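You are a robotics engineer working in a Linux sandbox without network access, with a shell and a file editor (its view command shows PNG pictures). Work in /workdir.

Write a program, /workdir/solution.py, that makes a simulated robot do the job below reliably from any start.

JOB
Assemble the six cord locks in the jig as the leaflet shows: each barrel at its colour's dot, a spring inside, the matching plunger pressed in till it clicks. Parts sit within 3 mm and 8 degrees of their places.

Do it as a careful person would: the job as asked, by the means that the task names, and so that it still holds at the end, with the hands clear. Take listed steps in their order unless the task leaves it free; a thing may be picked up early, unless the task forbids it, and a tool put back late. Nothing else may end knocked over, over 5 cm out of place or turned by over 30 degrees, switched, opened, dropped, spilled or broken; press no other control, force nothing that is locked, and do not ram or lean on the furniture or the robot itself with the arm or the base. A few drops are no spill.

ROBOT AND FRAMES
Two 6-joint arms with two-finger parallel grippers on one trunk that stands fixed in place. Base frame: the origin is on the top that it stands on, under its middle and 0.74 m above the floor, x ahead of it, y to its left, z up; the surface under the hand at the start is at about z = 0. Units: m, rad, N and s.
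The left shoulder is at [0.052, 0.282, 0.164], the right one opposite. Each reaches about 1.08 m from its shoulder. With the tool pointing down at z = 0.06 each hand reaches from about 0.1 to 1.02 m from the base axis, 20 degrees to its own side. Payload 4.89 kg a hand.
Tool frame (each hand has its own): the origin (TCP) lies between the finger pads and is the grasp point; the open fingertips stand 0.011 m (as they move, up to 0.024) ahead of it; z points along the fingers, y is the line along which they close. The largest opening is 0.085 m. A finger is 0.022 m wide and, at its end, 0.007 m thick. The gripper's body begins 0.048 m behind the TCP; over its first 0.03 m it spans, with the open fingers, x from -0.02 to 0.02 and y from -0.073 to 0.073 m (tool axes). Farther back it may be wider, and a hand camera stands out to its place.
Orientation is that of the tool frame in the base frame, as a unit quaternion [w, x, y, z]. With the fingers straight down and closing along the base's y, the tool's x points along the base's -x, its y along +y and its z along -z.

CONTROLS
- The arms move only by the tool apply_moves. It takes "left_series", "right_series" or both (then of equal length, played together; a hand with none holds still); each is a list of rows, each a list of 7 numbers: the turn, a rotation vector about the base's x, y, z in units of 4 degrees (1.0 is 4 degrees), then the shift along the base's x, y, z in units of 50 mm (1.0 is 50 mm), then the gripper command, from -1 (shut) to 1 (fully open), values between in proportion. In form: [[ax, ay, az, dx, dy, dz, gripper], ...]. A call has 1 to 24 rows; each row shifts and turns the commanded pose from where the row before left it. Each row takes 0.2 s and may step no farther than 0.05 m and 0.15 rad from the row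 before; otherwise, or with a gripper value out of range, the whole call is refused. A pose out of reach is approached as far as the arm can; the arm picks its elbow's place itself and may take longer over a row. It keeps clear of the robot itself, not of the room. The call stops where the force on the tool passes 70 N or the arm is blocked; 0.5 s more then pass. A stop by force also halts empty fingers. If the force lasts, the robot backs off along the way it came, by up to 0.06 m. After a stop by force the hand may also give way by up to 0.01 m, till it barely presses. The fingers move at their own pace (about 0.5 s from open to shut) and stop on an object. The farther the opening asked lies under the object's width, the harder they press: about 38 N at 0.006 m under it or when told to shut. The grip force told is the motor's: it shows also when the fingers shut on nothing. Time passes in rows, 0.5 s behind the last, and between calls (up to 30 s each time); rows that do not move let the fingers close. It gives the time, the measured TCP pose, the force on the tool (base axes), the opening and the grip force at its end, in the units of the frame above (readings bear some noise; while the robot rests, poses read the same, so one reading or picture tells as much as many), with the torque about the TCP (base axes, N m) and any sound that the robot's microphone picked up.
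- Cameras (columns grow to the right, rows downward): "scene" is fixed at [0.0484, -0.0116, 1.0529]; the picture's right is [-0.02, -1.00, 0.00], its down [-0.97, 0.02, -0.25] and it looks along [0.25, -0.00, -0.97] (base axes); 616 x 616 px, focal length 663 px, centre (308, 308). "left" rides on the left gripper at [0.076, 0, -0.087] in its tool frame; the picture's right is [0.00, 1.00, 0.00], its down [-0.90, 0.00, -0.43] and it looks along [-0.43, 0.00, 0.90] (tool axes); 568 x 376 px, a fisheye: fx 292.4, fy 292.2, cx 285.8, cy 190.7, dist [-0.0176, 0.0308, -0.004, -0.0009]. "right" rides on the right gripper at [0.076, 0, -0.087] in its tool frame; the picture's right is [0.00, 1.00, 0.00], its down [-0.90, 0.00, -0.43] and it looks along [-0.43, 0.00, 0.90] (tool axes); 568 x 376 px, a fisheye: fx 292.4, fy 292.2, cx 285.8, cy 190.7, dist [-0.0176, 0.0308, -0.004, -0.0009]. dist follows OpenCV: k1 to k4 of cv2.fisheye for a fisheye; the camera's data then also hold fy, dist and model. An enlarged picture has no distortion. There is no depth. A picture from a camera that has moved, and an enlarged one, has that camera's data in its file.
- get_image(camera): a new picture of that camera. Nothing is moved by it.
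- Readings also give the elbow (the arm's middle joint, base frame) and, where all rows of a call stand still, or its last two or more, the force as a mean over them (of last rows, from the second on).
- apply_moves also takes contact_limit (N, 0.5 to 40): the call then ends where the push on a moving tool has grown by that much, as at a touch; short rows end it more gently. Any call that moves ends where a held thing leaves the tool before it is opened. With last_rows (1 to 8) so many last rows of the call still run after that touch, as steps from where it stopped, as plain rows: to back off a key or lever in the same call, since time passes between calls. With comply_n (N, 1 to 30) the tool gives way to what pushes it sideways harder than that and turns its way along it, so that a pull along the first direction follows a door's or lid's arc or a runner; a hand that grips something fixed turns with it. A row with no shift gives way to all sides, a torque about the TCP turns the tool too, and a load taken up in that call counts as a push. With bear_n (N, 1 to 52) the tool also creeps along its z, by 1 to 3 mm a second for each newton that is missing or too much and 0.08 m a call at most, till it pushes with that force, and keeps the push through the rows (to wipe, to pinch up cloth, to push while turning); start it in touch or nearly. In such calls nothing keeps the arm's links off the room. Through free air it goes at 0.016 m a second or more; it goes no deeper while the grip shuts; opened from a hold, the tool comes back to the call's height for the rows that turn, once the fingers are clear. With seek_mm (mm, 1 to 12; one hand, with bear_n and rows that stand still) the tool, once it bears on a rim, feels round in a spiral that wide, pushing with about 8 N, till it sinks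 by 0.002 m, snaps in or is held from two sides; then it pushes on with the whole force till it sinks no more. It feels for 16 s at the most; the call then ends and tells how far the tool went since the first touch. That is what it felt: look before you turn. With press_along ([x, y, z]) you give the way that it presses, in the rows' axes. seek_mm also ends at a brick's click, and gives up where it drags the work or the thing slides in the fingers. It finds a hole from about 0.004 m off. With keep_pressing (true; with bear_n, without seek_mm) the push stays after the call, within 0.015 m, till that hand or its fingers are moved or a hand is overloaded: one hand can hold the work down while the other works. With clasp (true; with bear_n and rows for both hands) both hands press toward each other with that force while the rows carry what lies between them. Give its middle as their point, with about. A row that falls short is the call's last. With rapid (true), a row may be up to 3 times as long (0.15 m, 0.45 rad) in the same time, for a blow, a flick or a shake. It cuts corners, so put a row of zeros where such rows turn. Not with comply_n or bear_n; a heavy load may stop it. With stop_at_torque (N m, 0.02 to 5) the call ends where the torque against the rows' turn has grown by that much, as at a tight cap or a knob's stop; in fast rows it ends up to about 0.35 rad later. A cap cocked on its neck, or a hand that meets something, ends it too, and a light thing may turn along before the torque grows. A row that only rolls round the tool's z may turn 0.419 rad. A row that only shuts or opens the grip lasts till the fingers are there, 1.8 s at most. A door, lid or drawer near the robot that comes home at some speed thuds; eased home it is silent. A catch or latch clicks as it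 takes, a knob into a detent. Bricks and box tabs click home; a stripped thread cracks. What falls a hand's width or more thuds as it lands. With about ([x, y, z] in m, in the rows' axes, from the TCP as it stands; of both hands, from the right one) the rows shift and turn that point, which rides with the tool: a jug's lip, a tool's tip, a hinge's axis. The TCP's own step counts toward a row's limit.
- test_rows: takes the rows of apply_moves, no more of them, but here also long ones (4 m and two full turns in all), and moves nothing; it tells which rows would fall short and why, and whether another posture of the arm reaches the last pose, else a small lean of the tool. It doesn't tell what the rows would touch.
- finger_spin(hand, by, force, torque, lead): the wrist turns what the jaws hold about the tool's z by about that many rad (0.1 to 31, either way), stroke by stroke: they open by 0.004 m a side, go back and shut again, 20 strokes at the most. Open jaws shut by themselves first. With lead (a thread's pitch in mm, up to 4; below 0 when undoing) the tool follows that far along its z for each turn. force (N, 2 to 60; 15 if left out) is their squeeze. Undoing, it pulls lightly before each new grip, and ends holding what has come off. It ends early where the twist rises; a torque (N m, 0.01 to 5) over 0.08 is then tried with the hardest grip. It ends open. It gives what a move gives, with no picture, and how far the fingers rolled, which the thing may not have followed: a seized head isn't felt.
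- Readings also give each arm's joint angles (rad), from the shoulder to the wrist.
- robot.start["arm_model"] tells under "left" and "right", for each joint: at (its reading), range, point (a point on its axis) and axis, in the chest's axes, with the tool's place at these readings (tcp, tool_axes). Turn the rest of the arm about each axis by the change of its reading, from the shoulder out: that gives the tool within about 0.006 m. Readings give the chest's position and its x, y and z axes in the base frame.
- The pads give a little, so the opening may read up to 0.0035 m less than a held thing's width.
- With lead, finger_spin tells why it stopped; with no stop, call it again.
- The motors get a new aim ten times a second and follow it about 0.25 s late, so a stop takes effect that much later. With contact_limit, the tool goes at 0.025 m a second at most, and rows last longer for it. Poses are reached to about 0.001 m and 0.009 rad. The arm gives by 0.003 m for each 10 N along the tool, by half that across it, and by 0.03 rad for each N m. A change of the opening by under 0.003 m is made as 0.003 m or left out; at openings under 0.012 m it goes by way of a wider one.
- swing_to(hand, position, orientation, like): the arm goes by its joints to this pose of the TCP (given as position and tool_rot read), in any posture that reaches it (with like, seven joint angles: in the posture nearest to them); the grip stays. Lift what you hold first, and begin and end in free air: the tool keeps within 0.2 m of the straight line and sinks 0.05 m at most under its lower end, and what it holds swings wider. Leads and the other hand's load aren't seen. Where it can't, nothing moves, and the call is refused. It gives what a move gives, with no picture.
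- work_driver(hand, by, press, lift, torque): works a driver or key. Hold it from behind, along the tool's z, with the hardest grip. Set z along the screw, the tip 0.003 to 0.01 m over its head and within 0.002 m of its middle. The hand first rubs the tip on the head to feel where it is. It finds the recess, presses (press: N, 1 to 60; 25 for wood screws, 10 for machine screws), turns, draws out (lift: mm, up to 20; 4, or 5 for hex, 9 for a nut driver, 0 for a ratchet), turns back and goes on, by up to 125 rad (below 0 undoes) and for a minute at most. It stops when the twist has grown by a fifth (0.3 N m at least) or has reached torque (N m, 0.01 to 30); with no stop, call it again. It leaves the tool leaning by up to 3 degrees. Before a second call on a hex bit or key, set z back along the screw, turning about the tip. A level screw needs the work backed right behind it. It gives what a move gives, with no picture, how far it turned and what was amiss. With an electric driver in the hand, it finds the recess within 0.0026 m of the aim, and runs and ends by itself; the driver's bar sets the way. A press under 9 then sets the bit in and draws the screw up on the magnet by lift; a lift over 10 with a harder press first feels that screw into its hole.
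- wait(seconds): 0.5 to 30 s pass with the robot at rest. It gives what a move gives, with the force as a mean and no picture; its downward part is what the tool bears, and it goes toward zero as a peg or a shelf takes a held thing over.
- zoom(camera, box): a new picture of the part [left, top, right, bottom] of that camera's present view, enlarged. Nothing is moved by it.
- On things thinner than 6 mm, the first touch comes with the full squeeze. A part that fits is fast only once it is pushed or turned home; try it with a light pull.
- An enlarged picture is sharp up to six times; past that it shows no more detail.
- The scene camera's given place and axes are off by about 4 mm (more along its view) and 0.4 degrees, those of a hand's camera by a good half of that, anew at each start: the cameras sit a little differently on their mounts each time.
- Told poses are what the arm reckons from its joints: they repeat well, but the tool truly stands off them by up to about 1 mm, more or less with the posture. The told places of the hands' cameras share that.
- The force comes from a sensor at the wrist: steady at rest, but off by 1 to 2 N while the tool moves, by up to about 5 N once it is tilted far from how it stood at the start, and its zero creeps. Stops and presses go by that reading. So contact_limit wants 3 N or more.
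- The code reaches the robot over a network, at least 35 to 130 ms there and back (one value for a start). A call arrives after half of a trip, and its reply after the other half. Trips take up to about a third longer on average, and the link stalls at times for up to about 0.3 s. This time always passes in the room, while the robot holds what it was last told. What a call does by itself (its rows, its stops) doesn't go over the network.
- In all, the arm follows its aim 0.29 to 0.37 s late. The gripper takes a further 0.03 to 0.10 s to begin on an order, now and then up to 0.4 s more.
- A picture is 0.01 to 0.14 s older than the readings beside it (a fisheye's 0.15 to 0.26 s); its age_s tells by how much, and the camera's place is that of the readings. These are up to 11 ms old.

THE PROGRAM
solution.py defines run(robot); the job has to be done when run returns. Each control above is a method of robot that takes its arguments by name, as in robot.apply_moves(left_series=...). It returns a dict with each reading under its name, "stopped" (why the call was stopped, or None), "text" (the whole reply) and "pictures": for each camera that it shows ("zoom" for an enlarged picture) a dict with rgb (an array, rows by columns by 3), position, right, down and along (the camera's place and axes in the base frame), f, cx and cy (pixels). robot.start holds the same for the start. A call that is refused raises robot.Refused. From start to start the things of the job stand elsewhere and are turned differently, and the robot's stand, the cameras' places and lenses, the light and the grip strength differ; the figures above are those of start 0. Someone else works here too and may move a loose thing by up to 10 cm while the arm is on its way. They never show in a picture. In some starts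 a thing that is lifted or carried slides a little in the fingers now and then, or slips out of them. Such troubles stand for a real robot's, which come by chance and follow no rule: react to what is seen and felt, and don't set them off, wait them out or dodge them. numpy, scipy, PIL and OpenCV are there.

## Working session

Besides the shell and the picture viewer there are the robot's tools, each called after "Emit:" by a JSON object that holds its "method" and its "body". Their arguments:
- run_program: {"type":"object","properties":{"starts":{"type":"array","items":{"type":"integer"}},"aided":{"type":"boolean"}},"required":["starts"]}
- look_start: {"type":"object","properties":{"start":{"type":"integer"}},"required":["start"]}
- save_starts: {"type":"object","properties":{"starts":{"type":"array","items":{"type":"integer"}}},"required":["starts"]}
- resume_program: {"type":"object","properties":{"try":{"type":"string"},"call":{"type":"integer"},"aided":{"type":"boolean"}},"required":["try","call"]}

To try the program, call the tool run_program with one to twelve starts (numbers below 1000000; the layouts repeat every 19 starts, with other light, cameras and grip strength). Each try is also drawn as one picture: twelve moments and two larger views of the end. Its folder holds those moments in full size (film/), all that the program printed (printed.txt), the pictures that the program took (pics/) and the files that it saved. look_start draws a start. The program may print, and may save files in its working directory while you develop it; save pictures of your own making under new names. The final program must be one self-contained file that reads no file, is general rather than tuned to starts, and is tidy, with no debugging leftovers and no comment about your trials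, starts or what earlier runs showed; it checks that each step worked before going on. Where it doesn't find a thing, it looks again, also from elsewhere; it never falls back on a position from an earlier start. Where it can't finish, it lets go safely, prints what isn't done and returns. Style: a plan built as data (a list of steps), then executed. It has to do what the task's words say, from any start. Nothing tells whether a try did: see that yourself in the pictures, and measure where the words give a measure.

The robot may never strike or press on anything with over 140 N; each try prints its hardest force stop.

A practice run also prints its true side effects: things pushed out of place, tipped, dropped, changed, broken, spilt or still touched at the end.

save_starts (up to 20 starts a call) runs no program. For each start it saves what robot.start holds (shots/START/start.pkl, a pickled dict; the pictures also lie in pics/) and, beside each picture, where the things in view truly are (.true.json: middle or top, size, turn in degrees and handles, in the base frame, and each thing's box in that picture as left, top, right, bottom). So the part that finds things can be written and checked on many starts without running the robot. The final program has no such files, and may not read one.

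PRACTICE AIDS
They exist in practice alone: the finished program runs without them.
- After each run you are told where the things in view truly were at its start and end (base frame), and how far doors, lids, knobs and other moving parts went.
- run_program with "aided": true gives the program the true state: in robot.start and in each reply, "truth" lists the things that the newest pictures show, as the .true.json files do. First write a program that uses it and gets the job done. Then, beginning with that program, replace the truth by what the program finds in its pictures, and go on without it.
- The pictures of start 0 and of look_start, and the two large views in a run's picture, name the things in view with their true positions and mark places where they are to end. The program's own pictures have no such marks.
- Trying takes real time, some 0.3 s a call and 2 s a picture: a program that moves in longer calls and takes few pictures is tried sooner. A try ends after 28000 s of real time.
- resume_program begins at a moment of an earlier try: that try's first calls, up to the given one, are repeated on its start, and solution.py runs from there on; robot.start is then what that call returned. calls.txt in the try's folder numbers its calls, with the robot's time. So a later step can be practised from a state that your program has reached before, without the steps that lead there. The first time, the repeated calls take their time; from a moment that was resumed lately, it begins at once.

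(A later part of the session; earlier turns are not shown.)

```bash
cd /workdir && cat src/g_table.py src/h_close.py
```

```text
# ---------------------------------------------------------------- what stands on the table

PITCH, SEAT_COUNT = 0.045, 6
PLATE_TOP, RING_TOP, RING_OFFSET, RACK_TOP, TRAY_FLOOR = 0.012, 0.022, 0.023, 0.016, 0.004
DOTS = np.array([[0, (k - 2.5) * PITCH, PLATE_TOP] for k in range(SEAT_COUNT)])
TRAY_PLACES = np.array([[x * PITCH, y * PITCH, BARREL.racked] for x in (-1, 0, 1) for y in (-0.5, 0.5)])
LEAFLET_ICONS = np.array([[x, y + 0.038 * k, z] for x, y, z in ((0.066, 0.08, 0.113), (0.132, -0.055, 0.227))
                          for k in range(3)])
RACKS = {PLUNGER: (0.15, 0.09), SPRING: (0.23, 0.044)}
TABLE_NEAR, TABLE_FAR, TABLE_SIDE = -0.06, 0.7, 0.66
JIG_TO_WALL, JIG_TO_SIDE = 0.39, 0.63


def block(frame, x, y, length, width, height, radius=0.0):
    """A box that stands on the table at (x, y) of the frame."""
    return Box(frame @ pose((x, y, height / 2)), np.array([length, width, height]) / 2, radius)


def blobs(mask):
    """The middles and pixel counts of a mask's patches."""
    _, _, stats, middles = cv2.connectedComponentsWithStats(mask.astype(np.uint8))
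    return zip(middles[1:], stats[1:, cv2.CC_STAT_AREA])


def spots(views, colours, z, least, most):
    """Where patches of these colours lie if they are at the height z; least and most are areas in square mm."""
    found = []
    for view, colour in product(views, colours):
        for pixel, count in blobs(stuff(view, colour) > 0.3):
            if count > 12:
                point = view.at_height(pixel, z)
                if least < count / (MM * view.scale(point)) ** 2 < most:
                    found.append(point)
    return np.reshape(found, (-1, 3))


def constellation(model, seen, slack, needed):
    """The pose on the table that lays the model's points on most of their spots, or None."""
    model, seen = model[:, 0] + 1j * model[:, 1], [s[:, 0] + 1j * s[:, 1] for s in seen]
    best, best_score = None, 0
    for i, j in combinations(range(len(model)), 2):
        spans = seen[j][None] - seen[i][:, None]
        for a, b in np.argwhere(abs(abs(spans) - abs(model[j] - model[i])) < slack):
            laid = seen[i][a] + (model - model[i]) * np.exp(1j * np.angle(spans[a, b] / (model[j] - model[i])))
            nearest = np.array([s[np.argmin(abs(s - p))] if len(s) else np.inf for s, p in zip(seen, laid)])
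            hit = abs(nearest - laid) < slack
            score = np.sum(1 - 0.5 * abs(nearest - laid)[hit] / slack)
            if hit.sum() >= needed and score > best_score:
                best, best_score = (model[hit], nearest[hit]), score
    if best is None:
        return None
    own, found = best
    yaw = np.angle(np.sum((found - found.mean()) * np.conj(own - own.mean())))
    origin = found.mean() - own.mean() * np.exp(1j * yaw)
    return pose((origin.real, origin.imag, 0), turn(Z * yaw))


def mean_stuff(views, name, points):
    """A material's score at these points, as a mean over the views that show them."""
    total, count = np.zeros(points.shape[:-1]), np.zeros(points.shape[:-1])
    for view in views:
        pixels = view.project(points)
        shown = view.shows(pixels, 2)
        shown[shown] = view.sample(behind_fingers(view), pixels[shown]) < 0.5
        total[shown] += view.sample(stuff(view, name), pixels[shown])
        count += shown
    return total / np.maximum(count, 1)


@dataclass(eq=False)
class Seat:
    """A ring of the jig, the colour of its dot, the kinds of parts that are in it and their poses as last seen."""
    index: int
    colour: str = None
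    holds: tuple = ()
    seen: dict = field(default_factory=dict)
    cocked: bool = False
    clicked: bool = False
    checked: bool = False

    def frame(self, jig, kind):
        """The pose of a part of this kind when it is home."""
        return jig @ pose((RING_OFFSET, DOTS[self.index, 1], kind.seated), turn(Z * np.pi / 2))

    def skew(self, jig, kind):
        """How far the part of this kind is turned out of line."""
        return wrap(heading(self.seen[kind][:3, 0]) - heading(self.frame(jig, kind)[:3, 0]))

    def dot(self, view, hidden):
        return Sight(view, [oval(12, 12, 0, power=2) + DOTS[self.index]], stuff(view, self.colour), hidden)

    def colour_of(self, kind):
        return "steel" if kind is SPRING else self.colour

    @property
    def due(self):
        """The kind of part that goes in next."""
        return next((kind for kind in KINDS if kind not in self.holds), None)


class Table:
    """All that is known of the things on the table."""

    def __init__(self):
        self.jig = self.leaflet = self.tray = None
        self.racks, self.parts = {}, []
        self.seats = [Seat(k) for k in range(SEAT_COUNT)]
        self.barred = {name: deque(maxlen=4) for name in SIDE}      # joint angles that an arm did not get to

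    def note_snap(self, place):
        for seat in self.seats:
            seat.clicked |= SPRING in seat.holds and apart(seat.frame(self.jig, PLUNGER)[:3, 3], place) < PITCH / 2

    def wanted(self):
        """The kind and colour of each part that is in no seat."""
        return [(kind, seat.colour_of(kind)) for seat in self.seats for kind in KINDS if kind not in seat.holds and not seat.cocked]

    def covers(self, points):
        """Whether these points are over the table, clear of the mast's foot."""
        x, y = np.moveaxis(points, -1, 0)[:2]
        within = (x > TABLE_NEAR) & (x < self.jig[0, 3] + JIG_TO_WALL) & (abs(y - self.jig[1, 3]) < JIG_TO_SIDE)
        return within & (np.hypot(x, y) > 0.06)

    def bounds(self):
        """The wall behind the table, the ends of the room for work, and the leaflet."""
        wall = 0.62 if self.jig is None else self.jig[0, 3] + JIG_TO_WALL
        boxes = [Box(pose(place), np.ones(3)) for place in ((wall + 1, 0, 0), (0, 1.75, 0), (0, -1.75, 0))]
        return boxes + ([self.leaflet] if self.leaflet else [])

    def find_leaflet(self, views):
        seen = [spots(views, [colour], icon[2], 70, 400) for icon, colour in zip(LEAFLET_ICONS, 2 * COLOURS)]
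        frame = constellation(LEAFLET_ICONS, seen, 10 * MM, 5)
        if frame is None:
            raise Trouble("the leaflet is not to be seen")
        self.leaflet = Box(frame @ pose(axes=turn(Y * 30 * DEG)) @ pose((0.075, 0, 0.15)), np.array([0.078, 0.213, 0.158]))

    def find_jig(self, views):
        """Notes the colours of the dots and returns the jig's rough pose."""
        row = constellation(DOTS, [spots(views, COLOURS, PLATE_TOP, 60, 170)] * SEAT_COUNT, 3 * MM, SEAT_COUNT)
        if row is None:
            raise Trouble("the jig is not to be seen")
        rings = np.vstack([oval(21, 26, RING_TOP / MM) + [RING_OFFSET, y, 0] for y in DOTS[:, 1]])
        jig = max((row, row @ pose(axes=turn(Z * np.pi))), key=lambda T: mean_stuff(views, "dark", carry(T, rings)).mean())
        scores = [mean_stuff(views, colour, carry(jig, DOTS)) for colour in COLOURS]
        for seat, best in zip(self.seats, np.argmax(scores, 0)):
            seat.colour = COLOURS[best]
        return jig

    def find_racks(self, views):
        cell = 2 * MM
        grid = np.stack(np.meshgrid(np.arange(0, TABLE_FAR, cell), np.arange(-TABLE_SIDE, TABLE_SIDE, cell), RACK_TOP), -1)[:, :, 0]
        wood = cv2.morphologyEx(np.uint8((mean_stuff(views, "wood", grid) > 0.55) & self.covers(grid)), cv2.MORPH_OPEN, disc(2))
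        for contour in cv2.findContours(wood, cv2.RETR_EXTERNAL, cv2.CHAIN_APPROX_SIMPLE)[0]:
            corners = cv2.boxPoints(cv2.minAreaRect(contour)) * cell + grid[0, 0, :2]
            short, long = sorted((corners[1] - corners[0], corners[2] - corners[1]), key=np.linalg.norm)
            for kind, size in RACKS.items():
                if np.allclose([np.linalg.norm(long), np.linalg.norm(short)], size, atol=0.014):
                    self.racks[kind] = block(pose((*corners.mean(0), 0), turn(Z * heading(long))), 0, 0, *size, RACK_TOP)

    def find_tray(self, views):
        seen = [p for p in spots(views, COLOURS, BARREL.racked, 200, 650) if self.support(p) == 0]
        frame = constellation(TRAY_PLACES, [np.reshape(seen, (-1, 3))] * len(TRAY_PLACES), 5 * MM, 5)
        if frame is not None:
            self.tray = frame

    def jig_boxes(self):
        return [block(self.jig, 0.019, 0, 0.06, 0.3, PLATE_TOP), block(self.jig, 0.019, 0, 0.024, 0.34, 3 * MM),
                *(block(self.jig, 0.019, y, 0.01, 0.01, 6 * MM) for y in (-0.159, 0.159))]

    def tray_boxes(self):
        if self.tray is None:
            return []
        return [block(self.tray, 0, 0, 0.18, 0.13, TRAY_FLOOR),
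                *(block(self.tray, x, 0, 0.005, 0.13, 0.012) for x in (-0.0875, 0.0875)),
                *(block(self.tray, 0, y, 0.18, 0.005, 0.012) for y in (-0.0625, 0.0625))]

    def grey_places(self):
        """Places that cover the jig and the tray, on which a spring shows only from nearby."""
        places = [carry(self.jig, (0.019, y, 0)) for y in (-0.12, -0.04, 0.04, 0.12)]
        return places + [carry(self.tray, place) for place in product((-0.045, 0.045), (-0.03, 0.03), [0]) if self.tray is not None]

    def rings(self):
        return [block(self.jig, RING_OFFSET, y, 0.025, 0.03, RING_TOP, 2 * MM) for y in DOTS[:, 1]]

    def seated(self, *seats):
        """The barrels and plungers in these seats, or in all."""
        return [Part(kind, seat.colour, seat.frame(self.jig, kind), RING_TOP)
                for seat in seats or self.seats for kind in seat.holds if kind is not SPRING]

    def obstacles(self, but=None):
        """All that a hand could run into, the table's top included."""
        boxes = [Box(pose((0, 0, -0.5)), np.array([2, 2, 0.5])), *self.racks.values(), *self.tray_boxes()]
        boxes += [self.leaflet] if self.leaflet else []
        boxes += self.jig_boxes() + self.rings() if self.jig is not None else []
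        return boxes + [part.box() for part in self.parts + self.seated() if part is not but]

    def support(self, point):
        """The height of the flat top on which a thing at this place would rest."""
        tops = self.jig_boxes()[:2] + self.tray_boxes()[:1] + list(self.racks.values())
        return max([2 * box.half[2] for box in tops if box.distance(np.array([point[0], point[1], MM])) < 0], default=0)

    def lookalikes(self, colour):
        """The dots and seated parts that could be taken for a loose part of this colour, as solids."""
        seats = [seat for seat in self.seats if colour in (seat.colour, "steel")]
        dots = [carry(self.jig, oval(12, 12, 0, power=2) + DOTS[seat.index]) for seat in seats]
        return dots + [solid for seat in seats for part in self.seated(seat) for solid in part.solids()]

    def evidence(self, view, colour):
        """The score for parts of this colour in a view, and the mask of what in it is no loose part."""
        mm = MM * view.scale(view.focus)
        printed = self.leaflet.corners() + 0.035 * self.leaflet.frame[:3, 2]
        solids = [*view.body, printed, *(solid for part in self.seated() for solid in part.solids())]
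        hidden = behind_fingers(view) | view.mask(solids + self.lookalikes(colour), int(2 * mm))
        if colour in COLOURS:
            return stuff(view, colour), hidden
        rings = [carry(self.jig, oval(25, 30, PLATE_TOP / MM, RING_TOP / MM) + [RING_OFFSET, y, 0]) for y in DOTS[:, 1]]
        painted = np.max([stuff(view, name) for name in COLOURS], 0) > 0.4
        hidden |= view.mask(rings, int(mm)) | cv2.dilate(np.uint8(painted), disc(1.5 * mm))
        return wire(view, view.mask([box.corners() for box in self.jig_boxes() + self.tray_boxes()], int(2 * mm))), hidden

    def guesses(self, view, pixel, kind, colour):
        """For each way in which a part could rest so as to show at this pixel: the part in all its turns."""
        floor = self.support(view.at_height(pixel, 0.018))
        ways = [(axes, floor + kind.height(axes), False) for axes in kind.rests]
        if kind in self.racks and self.racks[kind].distance(view.at_height(pixel, 0.022) - 0.01 * Z) < 0:
            ways = [(tipped(0), kind.racked, True), *ways]
        elif (kind, floor) in ((BARREL, TRAY_FLOOR), (SPRING, 0)):
            ways[0] = (*ways[0][:2], True)
        elif floor == TRAY_FLOOR and len(self.seated()) < SEAT_COUNT:
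            ways = []
        for axes, z, usual in ways:
            level = abs(axes[2, 2]) > 0.95
            count = (1 if kind is SPRING else 10) if level else (24 if kind is PLUNGER else 12)
            yield [Part(kind, colour, pose(view.at_height(pixel, z), turn(Z * yaw) @ axes), floor, usual)
                   for yaw in np.linspace(0, np.pi * (2 if count == 24 else 1), count, endpoint=False)]

    def detect(self, view, colour):
        """The loose parts of this colour that a view shows."""
        score, hidden = self.evidence(view, colour)
        kinds, least = ([BARREL, PLUNGER], 130) if colour in COLOURS else ([SPRING], 25)
        left, found = score * (hidden == 0), []
        for pixel, count in blobs(left > 0.5):
            point = view.at_height(pixel, 0.01)
            scale = view.scale(point)
            area = count / (MM * scale) ** 2
            while least < area < 1300 and self.covers(point) and view.shows(pixel, 0.012 * scale):
                guesses = [guess for kind in kinds for way in self.guesses(view, pixel, kind, colour) for guess in way]
                part = match(view, left, hidden, guesses, np.sqrt(area) * MM * 0.6)
                if part.quality < 0.35:
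                    break
                covered = view.mask(part.solids(), int(MM * scale))
                left, area = left * (covered == 0), area - covered.sum() / (MM * scale) ** 2
                found.append(replace(part, sure=part.sure and part.quality > 0.65))
        return found

    def notice(self, view):
        """Adds the parts that a view shows to the known ones."""
        for colour in (*COLOURS, "steel"):
            for part in self.detect(view, colour):
                same = [known for known in self.parts if known.colour == colour and apart(known.place, part.place) < 8 * MM]
                if all(part.quality > known.quality for known in same):
                    self.parts = [known for known in self.parts if known not in same] + [part]


# ---------------------------------------------------------------- close looks

def around(point, half):
    return Box(pose(point), np.full(3, half)).corners()


def evidence_for(table, part, view):
    """The score for a part in a view, and the mask of what could hide it or be taken for it."""
    score, hidden = table.evidence(view, part.colour)
    toward = unit(view.eye - part.place)
    others = [solid for other in table.parts if other is not part and
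              (other.colour == part.colour or (other.place - part.place) @ toward > 0) for solid in other.solids()]
    walls = [box.corners() for box in (*table.racks.values(), *table.jig_boxes()[:1], *table.tray_boxes()[1:], *table.rings())
             if 2 * box.half[2] > part.floor + MM and box.distance(part.place + toward * [MM, MM, 0]) < box.distance(part.place)]
    return score, hidden | view.mask(others, int(2 * MM * view.scale(part.place))) | view.mask(walls)


def overlap(part, views, evidence):
    """How well the part's outline and the patches in the views cover each other, from 0 to 1."""
    both = either = 0
    for view, (score, hidden) in zip(views, evidence):
        inside, patch = view.mask(part.solids()) > 0, score > 0.3
        near = view.mask([around(view.focus, 0.014)]) > hidden
        both += np.sum(inside & patch & near)
        either += np.sum((inside | patch) & near)
    return both / max(either, 1)


def crossing(eyes, points):
    """Where the lines from the eyes through the points come closest to each other."""
    across = [np.eye(3) - np.outer(ray, ray) for ray in unit(np.subtract(points, eyes))]
    return np.linalg.solve(sum(across), sum(matrix @ eye for matrix, eye in zip(across, eyes)))


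def identify(table, part, views):
    """What lies near the part's place and how, from two views.  Its quality tells how well that fits."""
    evidence = [evidence_for(table, part, view) for view in views]
    found = []
    for kind in [SPRING] if part.kind is SPRING else [BARREL, PLUNGER]:
        for way in table.guesses(views[0], views[0].project(part.place), kind, part.colour):
            way = [replace(guess, pose=pose((*part.place[:2], guess.place[2]), guess.pose[:3, :3])) for guess in way]
            matches = [match(view, *seen, way, 0.012) for view, seen in zip(views, evidence)]
            place = crossing([view.eye for view in views], [guess.place for guess in matches])
            for guess in matches:
                for resting, start in ((True, (*place[:2], guess.place[2])), (False, place)):
                    guess = replace(guess, pose=pose(start, guess.pose[:3, :3]))
                    found.append((overlap(guess, views, evidence), resting, guess))
    missing = Counter(table.wanted()) - Counter((other.kind, other.colour) for other in table.parts if other.sure and other is not part)
    results = []
    for _, resting, guess in sorted(found, key=lambda entry: -entry[0])[:8]:
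        if resting:
            roll = 0.1 if abs(guess.pose[2, 2]) < 0.9 else 0
            freedom, axes = [3 * MM, 3 * MM, 0.2 * MM, roll, 0, 0.3], turn(Z * heading(guess.pose[:3, 2] + 1e-9 * X))
        else:
            freedom, axes = [3 * MM] * 3 + [0.2] * 3, None
        T, _ = fit(guess.pose, [guess.sight(view, *seen) for view, seen in zip(views, evidence)], freedom, axes, reach=3 * MM)
        guess = replace(guess, pose=T, sure=True)
        odds = (0 if resting else 0.1 if guess.kind is SPRING else 0.025) + 0.08 * ((guess.kind, guess.colour) not in missing)
        results.append(replace(guess, quality=overlap(guess, views, evidence) - odds))
    return max(results, key=lambda guess: guess.quality, default=replace(part, quality=0.0))


def refit(table, part, view):
    """The part as a view from just above it shows it.  Its quality tells whether it is still there."""
    score, hidden = evidence_for(table, part, view)
    if np.mean(hidden[view.mask(part.solids()) > 0]) > 0.8:
        return replace(part, quality=1.0)
    turns = (0,) if part.kind is SPRING and part.upright else (0, 8, -8, 16, -16)
    guesses = [replace(part, pose=pose(part.place, turn(Z * angle * DEG) @ part.pose[:3, :3])) for angle in turns]
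    guess = match(view, score, hidden, guesses, 7 * MM)
    freedom = [2 * MM, 2 * MM, 0.1 * MM, 0, 0, 0.15 * (len(turns) > 1)]
    guess = replace(guess, pose=fit(guess.pose, [guess.sight(view, score, hidden)], freedom, reach=2.5 * MM)[0])
    whole = view.mask(guess.solids())
    inside = whole > hidden
    return replace(guess, quality=float(np.sum(score[inside] > 0.3) / max(inside.sum(), 0.2 * whole.sum(), 1)))


def in_fingers(table, part, held, view):
    """Where a held part sits in the tool frame, and the share of its outline that shows this.  It may have slid down."""
    guess = replace(part, pose=view.tool @ held, floor=0.0)
    hidden = behind_fingers(view)
    if part.kind is SPRING:
        score = wire(view, np.ones_like(hidden))
    else:
        score = stuff(view, part.colour)
        hidden |= view.mask(table.lookalikes(part.colour), int(1.5 * MM * view.scale(view.focus)))
    T, share = fit(guess.pose, [guess.sight(view, score, hidden)], [0.8 * MM, 0.3 * MM, 1.5 * MM, 0, 0.02, 0.05],
                   turn(Z * split_yaw(view.tool[:3, :3])[0]), reach=5 * MM)
    return inverse(view.tool) @ T, share


def seat_in_view(table, seat, view, load):
    """How the seat has to be shifted to agree with a view from just above it, past the load's solids."""
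    near = [other for other in table.seats if abs(other.index - seat.index) <= 1]
    grow = int(1.5 * MM * view.scale(view.focus))
    hidden = behind_fingers(view) | view.mask(load, grow)
    standing = {other: view.mask([solid for part in table.seated(other) for solid in part.solids()], grow) for other in near}
    covered = hidden | np.max(list(standing.values()), 0) | view.mask([ring.corners() for ring in table.rings()])
    sights = [other.dot(view, covered) for other in near]
    if BARREL in seat.holds:
        barrel = table.seated(seat)[0]
        hidden = hidden | np.max([standing[other] for other in near if other is not seat], 0)
        hidden |= view.mask([carry(table.jig, sight.solids[0]) for sight in sights], grow) & ~view.mask(barrel.solids())
        hidden |= view.mask([carry(barrel.pose, oval(23, 18, -5, -1))], grow) & ~view.mask([carry(barrel.pose, oval(24, 19, 5, 16))])
        sights.append(Sight(view, [carry(inverse(table.jig), solid) for solid in barrel.solids()], stuff(view, seat.colour), hidden))
    T, share = fit(table.jig, sights, [1.5 * MM, 1.5 * MM, 0.3 * MM, 0, 0, 0.003], reach=4 * MM)
    home = inverse(table.jig) @ seat.frame(table.jig, BARREL)
    return ((T @ home)[:3, 3] - (table.jig @ home)[:3, 3]) * [1, 1, 0] * (share > 0.4), share


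def is_hollow(view, barrel):
    """Whether the barrel's top end is the open one: a closed end is evenly shaded."""
    face = np.vstack([oval(17.5 * share, 12.5 * share, 13.4) for share in (0.25, 0.5, 0.75, 1)])
    shade = view.sample(smooth(view.rgb, 1.0), view.project(carry(barrel.pose, face))).max(-1)
    dim, bright = np.percentile(shade, (10, 90))
    DEBUG(f'hollow {dim:.0f} {bright:.0f}')
    return dim < 0.72 * bright


def top_face(table, seat, kind, view):
    """A seated part in a view from straight above: its pose, whether that fits its seat, and whether its paint shows at all."""
    part = Part(kind, seat.colour, seat.frame(table.jig, kind), kind.seated + kind.half[2] - 2 * MM)
    paint = np.ptp(smooth(view.rgb, 0.8), axis=-1) * (stuff(view, seat.colour) > 0.2)
    rim = view.sample(paint, view.project(carry(part.pose, oval(17, 12, kind.half[2] / MM))))
    sight = part.sight(view, np.clip(paint / max(np.median(rim), 5), 0, 1))
    T, share = fit(part.pose, [sight], [2 * MM, 2 * MM, 0, 0, 0, 0.2], reach=3 * MM)
    skew = rotvec(T[:3, :3] @ part.pose[:3, :3].T)[2]
    DEBUG(f'top {kind.name} share {share:.2f} off {apart(T[:3, 3], part.place) * 1000:.1f} {skew / DEG:.1f}')
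    return T, share > 0.7 and apart(T[:3, 3], part.place) < 4 * MM and abs(skew) < 25 * DEG, np.mean(rim > 5) > 0.2


def seat_content(table, seat, view):
    """What a view from straight above shows in a seat: its kinds of parts (None if they are amiss), and the poses seen."""
    barrel, in_place, shows = top_face(table, seat, BARREL, view)
    if not shows:
        return (), {}
    rgb = smooth(view.rgb, 1.0)
    circle = oval(2, 2, 0, power=2)

    def shade(points):
        return view.sample(rgb, view.project(carry(barrel, points)))

    rim, middle = np.median(shade(oval(18.4, 13.4, 13.4)), 0), np.median(shade(oval(5, 5, 13.4, power=2)), 0)
    centres = np.array(list(product(np.arange(-4, 4.1, 0.4), np.arange(-2, 2.1, 0.4), [4.5]))) * MM
    inner, on, outer = (shade(centres[:, None] + radius * circle)[..., np.argmin(rim)] for radius in (2.3, 3.5, 4.3))
    coil = np.max(np.median(on - (inner + outer) / 2, 1))
    DEBUG(f'content {seat.index} {seat.colour} holds {len(seat.holds)} dark {middle.max() / rim.max():.2f} ring {coil / rim.max():.2f} rim {rim.max():.0f}')
    if middle.max() > 0.7 * rim.max():
        plunger, in_place, _ = top_face(table, seat, PLUNGER, view)
        return (KINDS, {PLUNGER: plunger}) if in_place and SPRING in seat.holds else (None, {})
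    return (KINDS[:2 if coil > 0.05 * rim.max() else 1], {BARREL: barrel}) if in_place else (None, {})
```

```bash
cd /workdir && cat src/i_plan.py
```

```text
# ---------------------------------------------------------------- planning routes and grasps

HOVER, DRAG, DOUBT = 0.035, 0.025, 0.002
LEANS = np.array([0, 10, 20, 30, 35, 40, 45, 50, 55, 60]) * DEG
PAD_SPOTS = np.array(list(product([0, 2.5, -2.5, 5, -5, 7, -7, 8.5, -8.5], [0], [-2.5, -3.2, -4, -5.5, -7.5]))) * MM
PAD_FACE = Box(pose((0, 0, -PAD_LENGTH / 2)), np.array([PAD_HALF, 1, PAD_LENGTH / 2]), PAD_CORNER)


def crowding(room, least, ample):
    """The cost of having only this much room: none if it is ample, endless under the least."""
    return np.inf if room < least else 3 * (max(0.0, ample - room) / (ample - least)) ** 2


def hand_cost(name, busy, place):
    """The busy hand is preferred, but not for the far side of the table."""
    return 0.3 * (name != busy) + 2.5 * max(0, -SIDE[name] * place[1])


class Room:
    """The free space of one arm while the other is parked."""

    def __init__(self, table, name, but=None):
        self.name = name
        self.barred = [joints for joints in table.barred[name] if np.linalg.norm(joints - arm_posture(name, park_pose(name))[0]) > 0.4]
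        boxes = table.obstacles(but)
        self.things = Crowd(boxes)
        self.widened = Crowd([replace(box, half=box.half + DOUBT * (1 - box.frame[2, :3] ** 2)) for box in boxes])
        parked = park_pose(OTHER[name])
        self.other = arm_posture(OTHER[name], parked)[1] + [(parked[:3, 3] + 0.06 * Z, parked[:3, 3] + 0.1 * Z, 0.11)]
        self.fixed = Crowd(MAST + table.bounds())

    def for_fingers(self, T, gap, load=None):
        """The gap between the things on the table and the hand with its load."""
        balls = hand_balls(round(gap, 3))
        return self.things.clearance(carry_balls(T, balls if load is None else np.vstack([balls, load])), 0.01)

    def for_arm(self, T, gap):
        """The room that the arm has to spare, toward the robot, its surroundings and its joints' ends."""
        posture = arm_posture(self.name, T)
        if posture is None or joint_margin(posture[0]) < 0.02:
            return -1.0
        joints, links = posture
        hand, arm = carry_balls(T, hand_balls(round(gap, 3))), link_balls(links[3:])
        return min(0.1 * joint_margin(joints),
                   *(0.05 * (np.linalg.norm(joints - barred) - 0.3) for barred in self.barred),
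                   link_gap(hand, links[:3] + self.other) - 0.04,
                   link_gap(hand, links[3:5]) - 0.02,
                   link_gap(link_balls(links[6:]), links[:3]) - 0.035,
                   link_gap(arm, self.other) - 0.02,
                   self.fixed.clearance(np.vstack([hand, arm])) - 0.003,
                   self.fixed.clearance(link_balls(links[3:4]), 0.06) - 0.03,
                   self.things.clearance(arm, 0.05) - 0.02)

    def arm_cost(self, T, gap):
        """The cost of coming down to this pose."""
        cost = crowding(self.for_arm(T, gap), 0.002, 0.02)
        if cost == np.inf or self.for_arm(shifted(T, HOVER * Z), gap) < 0.002:
            return np.inf
        return cost + 0.05 * arm_posture(self.name, T)[0][5] ** 2

    def blindness(self, T, point):
        """The cost of what stands between the camera at this pose and the point."""
        ray = carry(T, CAMERA_MOUNT[:3, 3]) - point
        sight = balls_along(point + 0.018 * unit(ray), point + 0.8 * ray, 0, 0.008)
        free = min(self.things.clearance(sight), self.fixed.clearance(sight) - 0.005,
                   link_gap(sight, self.other + arm_posture(self.name, T)[1][:5]))
        return 3 * np.clip(1 - free / 0.004, 0, 1)

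    def route(self, start, end, gap, load=None):
        """Poses from start to end that keep clear of everything, low and direct if that can be; or None."""
        tightest, legs = np.clip(self.for_arm(start, gap), -0.02, 0), {}

        def passable(way, margin):
            if any(self.for_arm(T, gap) < tightest * (np.linalg.norm((T - start)[:3, 3]) < 0.15) for T in way[1:]):
                return False
            rolls = [posture[0][5] for posture in (arm_posture(self.name, T) for T in way) if posture]
            between = (T for a, b in zip(way, way[1:]) for T in line(a, b, stride=STRIDE if margin < 0.005 else 0.014))
            return np.all(abs(np.diff(rolls)) < 1) and all(self.for_fingers(T, gap, load) > margin for T in between)

        def leg(a, b, margin):
            key = a.tobytes(), b.tobytes()
            if key not in legs:
                ways = sorted((line(a, b, laps) for laps in (0, 1, -1)), key=len)
                legs[key] = next((way + [b] for way in ways if passable([a] + way, margin)), None)
            return legs[key]

        def raised(T, level, backward=False):
            way = T[:3, 2] if backward else Z
            return shifted(T, max(0, level - T[2, 3]) * way / way[2])

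        ys = (start[1, 3] + end[1, 3]) / 2, 0.6 * start[1, 3], 0.6 * end[1, 3], 0
        detours = [[], [start[:2, 3]], [end[:2, 3]], *([place] for place in product((0.26, 0.18, 0.34), ys))]
        for detour, level, *backward in product(detours, (0.085, 0.11, 0.15, 0.22, 0.32, 0.45), (False, True), (False, True)):
            stops = [start, raised(start, level, backward[0]),
                     *(pose((*place, level), T[:3, :3]) for place in detour for T in (start, end)),
                     raised(end, level, backward[1]), end]
            poses = []
            for k, (a, b) in enumerate(zip(stops, stops[1:])):
                more = [] if np.allclose(a, b) else leg(a, b, 0.002 if k in (0, len(stops) - 2) else 0.008)
                if more is None:
                    break
                poses += more
            else:
                return poses


def vantage(table, hands, busy, point, slants, distances, yaw=None, aspect=lambda toward: 0):
    """The name of a hand and a pose from which it sees the point.  The aspect is the cost of looking from a direction."""
    rooms = {name: Room(table, name) for name in SIDE}
    yaw = split_yaw(hands[busy].aim[:3, :3])[0] if yaw is None else yaw
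    options = []
    for name, (i, slant), (j, distance), k in product(SIDE, enumerate(slants), enumerate(distances), range(-3, 5)):
        T = viewpoint(point, yaw + k * np.pi / 4, slant, distance)
        cost = 0.15 * i + 0.7 * j + 0.2 * abs(k) + hand_cost(name, busy, point)
        options.append((cost + aspect(unit(carry(T, CAMERA_MOUNT[:3, 3]) - point)), name, T))
    best = (np.inf, None, None)
    for cost, name, T in sorted(options, key=lambda option: option[0]):
        if cost >= best[0]:
            break
        room, gap = rooms[name], hands[name].gap
        cost += crowding(room.for_arm(T, gap), 0.002, 0.015)
        if cost < best[0] and room.for_fingers(T, gap) >= 0.01:
            best = min(best, (cost + room.blindness(T, point), name, T), key=lambda option: option[0])
    if best[1] is None:
        raise Trouble("no hand can get a look at it")
    return best[1:]


@dataclass
class Grasp:
    """A way to take a part, and the pose in which to let it go again."""
    cost: float = np.inf
    hand: str = None
    tool: np.ndarray = None
    held: np.ndarray = None
    width: float = 0.0
    opening: float = 0.0
    goal: np.ndarray = None
    direct: bool = True


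def lean_cost(axes, most_roll=0.25):
    """Leaning costs; a tool that lies too flat or on its side will not do."""
    lean = np.arccos(np.clip(-axes[2, 2], -1, 1))
    return (lean / (45 * DEG)) ** 2 if lean < 62 * DEG and abs(axes[2, 1]) < most_roll else np.inf


def stances(part):
    """The tool orientations from which the jaws can close on a part: cost, its pose once gripped, tool axes, width."""
    axis = part.pose[:3, 2]
    standing = abs(axis[2]) > 0.9
    count = 24 if standing and part.kind is SPRING else 4
    first = heading(part.pose[:3, 0] if standing else axis)
    for k, lean in product(range(count), np.r_[LEANS, -LEANS[1:]]):
        axes, own = tool_axes(first + 2 * np.pi * k / count, lean), part.pose
        endwise = abs(axes[:, 1] @ axis) > 0.7
        if endwise:
            axes = turn(cross(axes[:, 1], axis) * np.sign(axes[:, 1] @ axis)) @ axes
        else:
            # The pads roll the part till it lies square between them.  A spring has no top or side of its own.
            up = -axis if part.kind is SPRING and axis @ axes[:, 2] > 0 else axis
            across = unit(cross(axes[:, 1], up))
            square = np.c_[across, cross(up, across), up]
            quarters = 0 if part.kind is SPRING else round(heading(own[:3, 0] @ square) / (np.pi / 2))
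            own = pose(part.place, square @ turn(Z * quarters * np.pi / 2))
        width = np.ptp(np.vstack(part.kind.solids) @ own[:3, :3].T @ axes[:, 1])
        # An oval that is gripped by its narrow sides may twist, and a standing one need not be.
        yield lean_cost(axes, 0.6) + 10 * width + (endwise or standing and width > 0.017), own, axes, width


def pad_holds(kind, own, axes, width):
    """The tool poses that put the part's handle between the pads, with their costs, the firmest first."""
    handle = carry(own, np.outer(np.linspace(*kind.handle, 12), Z))
    middle = handle.mean(0)
    middle -= axes[:, 1] * ((middle - own[:3, 3]) @ axes[:, 1])
    covered = np.clip(-PAD_FACE.distance(((handle - middle) @ axes + PAD_SPOTS[:, None]).reshape(-1, 3)) / (3.5 * MM), 0, 1)
    covered = covered.reshape(len(PAD_SPOTS), -1).mean(1)
    costs = 4 * (1 - covered) ** 2 + 0.5 * (PAD_SPOTS[:, 0] / (8 * MM)) ** 2 - 20 * PAD_SPOTS[:, 2]
    return [(costs[k], pose(middle - axes @ (PAD_SPOTS[k] + tip(width) * Z), axes)) for k in np.argsort(costs) if covered[k] > 0.35]


def free_spots(table, near, but=None):
    """Places on the bare table with room all round, the handiest first."""
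    grid = np.array(list(product(np.arange(0.13, 0.5, 0.02), np.arange(-0.36, 0.37, 0.02), [0.012])))
    room = Crowd(table.obstacles(but)[1:] + MAST).distances(grid).min(0)
    hubs = np.min([np.linalg.norm(grid - arm_base(name), axis=1) for name in SIDE], 0)
    cost = 0.5 * np.linalg.norm(grid - near, axis=1) - 6 * np.minimum(room, 0.05) - np.minimum(hubs, 0.3)
    spots = []
    for k in np.argsort(cost):
        if room[k] > 0.03 and all(apart(grid[k], spot) > 0.07 for spot in spots):
            spots.append(grid[k] * [1, 1, 0])
    return spots


class Planner:
    """Finds the grasp that suits both where a part is and where it has to go."""

    def __init__(self, table, part, busy, failed):
        self.table, self.part, self.busy, self.failed = table, part, busy, failed
        self.rooms = {name: Room(table, name, part) for name in SIDE}
        self.fingers = self.rooms[busy].for_fingers

    def failures(self, axes, part):
        """How often a grasp like this has gone wrong."""
        return sum(apart(T[:3, 3], part.place) < 0.04 and np.linalg.norm(rotvec(axes @ T[:3, :3].T)) < 25 * DEG for T in self.failed)

    def grasp(self, part, goals, drops):
        """The cheapest grasp that brings the part to one of the goals (cost, pose), or at most a drop above it."""
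        options = []
        for cost, own, axes, width in stances(part):
            cost += 2 * self.failures(axes, part)
            ends = [(extra + lean_cost(goal[:3, :3] @ own[:3, :3].T @ axes) + 0.03 * (1 - axes[:, 1] @ goal[:3, :3] @ own[:3, :3].T @ axes[:, 1]), goal)
                    for extra, goal in goals]
            ends = [end for end in ends if end[0] < np.inf]
            if ends:
                options.append((cost + min(end[0] for end in ends), cost, own, axes, width, ends))
        best = Grasp()
        for bound, cost, own, axes, width, ends in sorted(options, key=lambda option: option[0]):
            if bound + 0.9 >= best.cost:
                break
            holds = pad_holds(part.kind, own, axes, width)
            arms = []
            for name, room in self.rooms.items():
                at_part = room.arm_cost(holds[0][1], width) + hand_cost(name, self.busy, part.place)
                if at_part + bound < best.cost:
                    at_part += room.blindness(shifted(holds[0][1], HOVER * Z), part.place) / 2
                    arms += [(at_part + extra + room.arm_cost(shifted(goal, drops[0] * Z) @ inverse(own) @ holds[0][1], width), name, goal)
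                             for extra, goal in ends]
            arm_cost, name, goal = min(arms, key=lambda arm: arm[0], default=(np.inf, None, None))
            for hold_cost, tool in holds:
                so_far = cost + arm_cost + hold_cost
                if so_far + 0.25 >= best.cost:
                    break
                taking, opening = self.taking(tool, width)
                if so_far + taking < best.cost:
                    held = inverse(tool) @ own
                    leaving, drop = min((crowding(self.fingers(shifted(goal, drop * Z) @ inverse(held), width), 0.7 * MM, 2 * MM) / 3
                                         + 200 * (drop - drops[0]), drop) for drop in drops)
                    end = shifted(goal, drop * Z)
                    if so_far + taking + leaving < best.cost and all(self.rooms[name].arm_cost(T, width) < np.inf for T in (tool, end @ inverse(held))):
                        best = Grasp(so_far + taking + leaving, name, tool, held, width, opening, end)
        return best

    def taking(self, tool, width):
        """The cost of the tightness round the fingers at this pose, and the opening to come down with."""
        options, widened = [(np.inf, 0.0)], self.rooms[self.busy].widened
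        for extra, spare in ((0, 12 * MM), (0.3, 8 * MM), (1, 5 * MM)):
            gaps = (width, width + spare)
            if min(options)[0] > extra and all(self.fingers(tool, gap) > 0.7 * MM for gap in gaps):
                beside = min(widened.clearance(carry_balls(shifted(tool, 2 * MM * Z), hand_balls(round(gap, 3))), 0.01) for gap in gaps)
                options.append((extra + crowding(beside, -1.5 * MM, 3 * MM), width + spare))
        return min(options)

    def to_seat(self, part, seat):
        home = seat.frame(self.table.jig, part.kind)
        quarters = range(4) if part.kind is SPRING else (0, 2)
        goals = [(0.8 * (k % 2), home @ pose(axes=turn(Z * k * np.pi / 2))) for k in quarters]
        return self.grasp(part, goals, part.kind.drops)

    def to_table(self, seat):
        """The grasp that lays the part down where, and so that, it is better to take."""
        kind, now = self.part.kind, self.part.pose[:3, :3]
        attitudes = [(0, now)] + [(1.5, axes) for axes in kind.rests[:2] if abs(axes[2, 2] - now[2, 2]) > 0.5]
        fallback = Grasp()
        if self.grasp(self.part, [(0, shifted(self.part.pose, HOVER * Z))], (0,)).cost == np.inf:
            return fallback
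        for spot in free_spots(self.table, self.part.place, self.part)[:8]:
            goals = []
            for (extra, axes), yaw in product(attitudes, np.arange(8) * np.pi / 4):
                axes = turn(Z * (yaw - heading(axes[:, 0] if abs(axes[2, 2]) > 0.9 else axes[:, 2]))) @ axes
                laid = replace(self.part, pose=pose(spot + Z * kind.height(axes), axes), floor=0.0)
                goals.append((extra + min(self.to_seat(laid, seat).cost, 20), laid.pose))
            best = replace(self.grasp(self.part, goals, (0,)), direct=False)
            fallback = min(fallback, best, key=lambda grasp: grasp.cost)
            if best.cost < 8:
                break
        return fallback

    def plan(self, seat):
        direct = self.to_seat(self.part, seat)
        if direct.cost < 4:
            return direct
        staged = self.to_table(seat)
        return direct if direct.cost < staged.cost + 1 else staged

    def way_out(self):
        """A rough pinch, from any side, that draws the part into the open."""
        part, best = self.part, Grasp()
        crowd = Crowd(self.table.obstacles(part)[1:] + MAST)
        shares = np.array([[0.25], [0.5], [0.75], [1]])
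        steps = sorted(turn(np.outer(np.arange(12), Z) * np.pi / 6) @ X * DRAG,
                       key=lambda step: np.exp(-crowd.distances(part.place + shares * step) / (8 * MM)).sum())
        for lean, yaw in product(np.array([0, 20, -20, 40, -40]) * DEG, np.arange(24) * np.pi / 12):
            axes = tool_axes(yaw, lean)
            across = np.vstack(part.kind.solids) @ part.pose[:3, :3].T @ axes[:, 1]
            middle, width = part.place + axes[:, 1] * (across.max() + across.min()) / 2, np.ptp(across)
            for x, depth in product((0, 4, -4, 7, -7, 9.5, -9.5), (3, 1, -1.5)):
                tool = pose(middle - axes @ [x * MM, 0, tip(width) - depth * MM], axes)
                cost = lean_cost(axes) + (x / 7) ** 2 + (3 - depth) ** 2 / 5 + 2 * self.failures(axes, part)
                taking, opening = self.taking(tool, width) if cost < best.cost else (np.inf, 0)
                for (rank, step), name in product(enumerate(steps[:4]), SIDE) if cost + taking < best.cost else ():
                    total = cost + taking + 0.3 * rank + hand_cost(name, self.busy, middle)
                    way = [shifted(tool, share * step + MM * Z) for share in shares]
                    if total < best.cost and all(self.fingers(T, opening) > 0.7 * MM for T in way):
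                        total += self.rooms[name].arm_cost(tool, opening) + self.rooms[name].arm_cost(way[-1], opening) / 2
                        held = inverse(tool) @ part.pose
                        best = min(best, Grasp(total, name, tool, held, width, opening, way[-1] @ held), key=lambda grasp: grasp.cost)
        return best
```

```bash
cd /workdir && sed -n 1,270p src/j_work.py
```

```text
# ---------------------------------------------------------------- the hands at work

SQUEEZE = {BARREL: 4.5 * MM, SPRING: 3 * MM, PLUNGER: 6 * MM}
TOUCH, FEEL, PRESSES = 4, 8, (20, 35, 50)
TWISTS = np.array([6, -6, 12, -12, 18, -18, 0]) * DEG
MOST_SHORT, MOST_SKEW = 2.5 * MM, 3.5 * DEG


class Bench:
    """Both hands and what they know of the table.  One works while the other is parked."""

    def __init__(self, robot):
        readings = dict(robot.start)
        self.table = Table()
        self.hands = {name: Hand(robot, name, readings, self.table.note_snap) for name in SIDE}
        self.hand = self.hands["right"]
        self.load = self.grasp = None
        self.failed = []            # tool poses at which a grasp went wrong
        self.empty = []             # places where a part seemed to be and was not
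        self.given_up = Counter()   # parts that a whole search did not find
        self.count = Counter()

    # -- moving and looking

    def use(self, name):
        if name != self.hand.name:
            self.park()
            self.hand = self.hands[name]

    def park(self):
        self.travel(park_pose(self.hand.name))

    def travel(self, T):
        hand, load = self.hand, None
        if self.load:
            load = np.c_[carry(self.grasp.held, Box(pose(), self.load.kind.half).corners()), np.full(8, 2 * MM)]
        route = Room(self.table, hand.name).route(hand.aim, T, hand.gap, load)
        if route and not hand.follow(route) and not hand.is_at(T) and np.linalg.norm((T - hand.aim)[:3, 3]) < 0.01:
            hand.move(T)
        self.check_grip()
        if not hand.is_at(T):
            self.table.barred[hand.name].append(arm_posture(hand.name, T)[0])
            raise Trouble("the arm fell short" if route else "there is no free way for the arm")

    def lower(self, T):
        """Comes down gently to the pose, or till something is felt; returns how far above the pose that is."""
        self.hand.move(T, stride=3 * MM, contact_limit=TOUCH)
        self.hand.rest()
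        self.check_grip()
        return self.hand.pose[2, 3] - T[2, 3]

    def lower_to(self, level):
        return self.lower(shifted(self.hand.aim, (level - self.hand.aim[2, 3]) * Z))

    def lift(self, height=HOVER):
        self.hand.move(shifted(self.hand.aim, height * Z))
        self.check_grip()

    def check_grip(self):
        hand = self.hand
        if self.load and (hand.read("finger_force") < 12 or abs(hand.gap - self.grasp.width) > 1.2 * MM): DEBUG(f'weak gap {hand.gap * 1000:.1f} asked {hand.asked * 1000:.1f} F {hand.read("finger_force")}')
        if self.load and hand.read("finger_force") < 4 and hand.gap < hand.asked + MM:
            self.load = None
            raise Trouble("it is not in the fingers")
        if self.load and abs(hand.gap - self.grasp.width) > 3 * MM:
            self.grasp.width = hand.gap
            raise Trouble("it has turned in the fingers")

    def look(self, points=None):
        view = self.hand.look(points)
        view.body = body_solids({name: hand.pose for name, hand in self.hands.items()})
        return view

    def look_at(self, points, slants, distances, **wishes):
        name, T = vantage(self.table, self.hands, self.hand.name, np.mean(points, 0), np.array(slants) * DEG, distances, **wishes)
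        self.use(name)
        self.travel(T)
        return self.look(points)

    def vary(self, what, *choices):
        """The next of these choices, so that a repeated look is from elsewhere."""
        self.count[what] += 1
        return choices[(self.count[what] - 1) % len(choices)]

    # -- finding things

    def get_ready(self):
        """Parks the hands, calibrates their cameras, and finds the leaflet that stands in their way."""
        inward, views = self.vary("park", 0, 0.3, -0.2), []
        for hand in self.hands.values():
            hand.grip(FULL_GAP)
            hand.move(shifted(hand.aim, max(0, 0.43 - hand.aim[2, 3]) * Z))
            hand.move(park_pose(hand.name, inward))
        for hand in self.hands.values():
            hand.gains *= white_balance(hand.look())
            mount, share = measure_mount(hand.look(carry(hand.pose, [[0, 0.06, 0.012], [0, -0.06, 0.012]])))
            DEBUG(f'gains {hand.gains * 100} mount {(mount - CAMERA_MOUNT)[:3, 3] * 1000} {share:.2f}')
            if share > hand.mount_share:
                hand.mount, hand.mount_share = mount, share
            views.append(hand.look())
        for hand in self.hands.values():
            hand.move(park_pose(hand.name))
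        if min(hand.mount_share for hand in self.hands.values()) < 0.6 and self.count["park"] < 3:
            raise Trouble("the fingers do not show well")
        self.table.find_leaflet(views)

    def tile(self, x, y, half, **how):
        return self.look_at(np.array([[x + dx, y + dy, 0] for dx, dy in product((-half, half), repeat=2)]), **how)

    def survey(self):
        """Looks over the whole table and notes afresh what lies where."""
        table, views, aside = self.table, [], self.vary("survey", 0, 0.04, -0.04)
        for k, y in enumerate((-0.46, -0.23, 0.0, 0.21, 0.42)[::-SIDE[self.hand.name]]):
            for x, slant in ((0.15, -15), (0.43, 12))[::1 if k % 2 else -1]:
                with suppress(Trouble):
                    views.append(self.tile(x, y + aside, 0.15, slants=[slant, 0], distances=[0.47, 0.55], yaw=0))
        if table.jig is None:
            rough = table.find_jig(views)
            view = self.look_at(carry(rough, 1.15 * DOTS), [0, 12], [0.26, 0.33], yaw=heading(rough[:3, 0]))
            jig, share = fit(rough, [seat.dot(view, behind_fingers(view)) for seat in table.seats], [4 * MM, 4 * MM, 0, 0, 0, 0.03])
            DEBUG(f'jig {(jig - rough)[:3, 3] * 1000} {jig[:3, 3] * 1000} {heading(jig[:3, 0]) / DEG:.1f} {share:.2f}')
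            if share < 0.6:
                raise Trouble("the jig's dots do not show well")
            table.jig = jig
        table.find_racks(views)
        table.find_tray(views)
        table.parts = []
        for view in views:
            table.notice(view)
        DEBUG(f'survey {len(views)} views {len(table.parts)} parts racks {len(table.racks)} tray {table.tray is not None} lacking {dict(self.lacking())}')

    def candidates(self):
        return [part for part in self.table.parts if sum(apart(part.place, place) < 0.01 for place in self.empty) < 2]

    def lacking(self):
        """How many parts of each colour are nowhere known."""
        return Counter(colour for _, colour in self.table.wanted()) - Counter(part.colour for part in self.candidates())

    def search(self):
        """Looks for the parts that are lacking: over the table, into the seats, then closely and from all sides."""
        table, near = self.table, self.hand.aim[:3, 3]
        self.survey()
        for seat in sorted(table.seats, key=lambda seat: apart(seat.frame(table.jig, BARREL)[:3, 3], near)):
            if seat.due and seat.colour_of(seat.due) in self.lacking():
                self.note(seat, len(seat.holds))
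        places = np.array(list(product(np.arange(0.06, 0.62, 0.17), np.arange(-0.6, 0.7, 0.17), [0])))
        places = sorted(places[table.covers(places)], key=lambda place: apart(place, near))
        rounds = ((places[:6], 0.1, (5, 25, -25)), (table.grey_places(), 0.055, (5,)), (places[6:], 0.1, (5, 25, -25)))
        for some, half, slants in rounds:
            for slant, (x, y, _) in product(slants, some):
                if not self.lacking() - self.given_up:
                    return
                DEBUG(f'search {x:.2f} {y:.2f} for {dict(self.lacking())}')
                with suppress(Trouble):
                    yaw = heading((x + 0.2, y)) if slant > 5 else 0
                    table.notice(self.tile(x, y, half, slants=[slant, 0], distances=[0.34, 0.45, 0.55], yaw=yaw))
        self.given_up = self.lacking()
        self.count["vain search"] += 1

    def inspect(self, part):
        """Looks at a part from two sides and notes how it lies."""
        look = partial(self.look_at, around(part.place, 0.018), [25, -25, 12, 35, -35, 0], [0.21, 0.27, 0.35, 0.45])
        first = look()
        second = look(aspect=lambda toward: crowding(np.linalg.norm(toward - unit(first.eye - part.place)), 0.2, 0.7))
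        found = identify(self.table, part, [first, second])
        DEBUG(f'inspect {part} -> {found} {found.place * 1000} axis {found.pose[:3, 2] * 10} x {found.pose[:3, 0] * 10} q {found.quality:.2f}')
        self.table.parts.remove(part)
        if found.quality < (0.4 if found.kind is SPRING else 0.6):
            self.empty.append(part.place)
            raise Trouble(f"the {part} is not where it seemed to be")
        self.table.parts.append(found)
        if found.kind is BARREL:
            self.find_open_end(found)
        return found

    def find_open_end(self, barrel):
        """Turns what is known of a barrel so that its top is its open end."""
        flip = pose(axes=turn(X * np.pi))
        for _ in range(2):
            end = barrel.pose[:3, 2]
            with suppress(Trouble):
                view = self.look_at(around(barrel.place + 0.013 * end, 0.014), [0, 12] if barrel.upright else [50, -50, 38, -38],
                                    [0.2, 0.27, 0.35], yaw=heading(end), aspect=lambda toward: crowding(toward @ end, 0.5, 0.6))
                barrel.pose = barrel.pose if is_hollow(view, barrel) else barrel.pose @ flip
                return
            barrel.pose = barrel.pose @ flip

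    def mishaps(self, part):
        """How often something went wrong near this part."""
        return sum(apart(place, part.place) < 0.03 for place in self.empty + [T[:3, 3] for T in self.failed])

    def choose(self, seat):
        """The part to move for this seat, with its pose well known: one that lies in the way, else the surest that suits."""
        kind, colour = seat.due, seat.colour_of(seat.due)
        for part in self.candidates():
            if apart(part.place, seat.frame(self.table.jig, kind)[:3, 3]) < 0.022:
                return self.inspect(part)
        while parts := [part for part in self.candidates() if part.colour == colour and (part.kind is kind or not part.sure)]:
            part = min(parts, key=lambda part: (part.kind is not kind, self.mishaps(part), not part.sure, -part.quality))
            part = part if part.sure and not self.mishaps(part) else self.inspect(part)
            if part.kind is kind:
                return part
        if self.count["vain search"] < 2:
            self.given_up, self.empty, self.table.parts = Counter(), [], [part for part in self.table.parts if part.colour != colour]
        raise Trouble(f"no {colour} {kind.name} is to be found")

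    def look_into(self, seat, turned):
        points = around(seat.frame(self.table.jig, BARREL)[:3, 3] + 0.015 * Z, 0.013)
        return self.look_at(points, [0], [0.18, 0.24, 0.32], yaw=split_yaw(self.hand.aim[:3, :3])[0] + turned)

    def note(self, seat, expected):
        """Looks into a seat and notes what it holds; returns whether that is the expected number of parts."""
        for turned in (0, np.pi / 2):
            kinds, poses = seat_content(self.table, seat, self.look_into(seat, turned))
            seat.cocked = kinds is None and seat.due is PLUNGER
            if kinds is not None and (len(kinds) >= expected or turned):
                seat.holds, seat.clicked = kinds, seat.clicked and PLUNGER in kinds
                seat.seen.update(poses)
                return len(kinds) == expected
        return False

    # -- handling parts

    def reach_for(self, part, grasp):
        """Brings the open fingers round the part, as a last look shows it; returns the part as seen and the pose aimed at."""
        self.failed.append(grasp.tool)
        self.use(grasp.hand)
        self.hand.grip(grasp.opening)
        up = unit(Z - grasp.tool[2, 1] * grasp.tool[:3, 1])
        self.travel(shifted(grasp.tool, HOVER * up))
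        seen = refit(self.table, part, self.look(around(part.place, 0.018)))
        DEBUG(f'refit {(seen.place - part.place) * 1000} {rotvec(seen.pose[:3, :3] @ part.pose[:3, :3].T)[2] / DEG:.0f} q {seen.quality:.2f}')
        self.table.parts.remove(part)
        if seen.quality < 0.6:
            self.empty.append(part.place)
            raise Trouble(f"the {part} is no longer there")
        tool = seen.pose @ inverse(part.pose) @ grasp.tool
        self.hand.move(shifted(tool, 0.6 * HOVER * up))
        short = self.lower(tool)
        if short > 1.5 * MM:
            self.table.parts.append(replace(seen, sure=False))
            raise Trouble(f"the fingers met something {short / MM:.0f} mm too early")
        return seen, tool

    def pick(self, part, grasp):
        seen, tool = self.reach_for(part, grasp)
        self.hand.grip(grasp.width - SQUEEZE[part.kind])
        self.hand.rest()
        off_aim = (inverse(self.hand.pose) @ tool)[:3, 3] * [1, 0, 1]
        self.load, self.grasp = seen, replace(grasp, held=shifted(grasp.held, off_aim))
        DEBUG(f'grip gap {self.hand.gap * 1000:.1f} of {grasp.width * 1000:.1f} F {self.hand.read("finger_force")} off {off_aim * 1000}')
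        self.check_grip()
        self.lift()
        self.failed.pop()

    def let_go(self):
        self.load = None
        self.hand.grip(self.grasp.width + 8 * MM)
        self.lift()

    def lay_down(self, goal):
        """Lays the load on the table in this pose."""
        tool = goal @ inverse(self.grasp.held)
        self.travel(shifted(tool, HOVER * Z))
        self.lower(shifted(tool, -0.5 * MM * Z))
        part = replace(self.load, pose=goal, floor=0.0, sure=False)
        self.let_go()
        self.table.parts.append(part)
```

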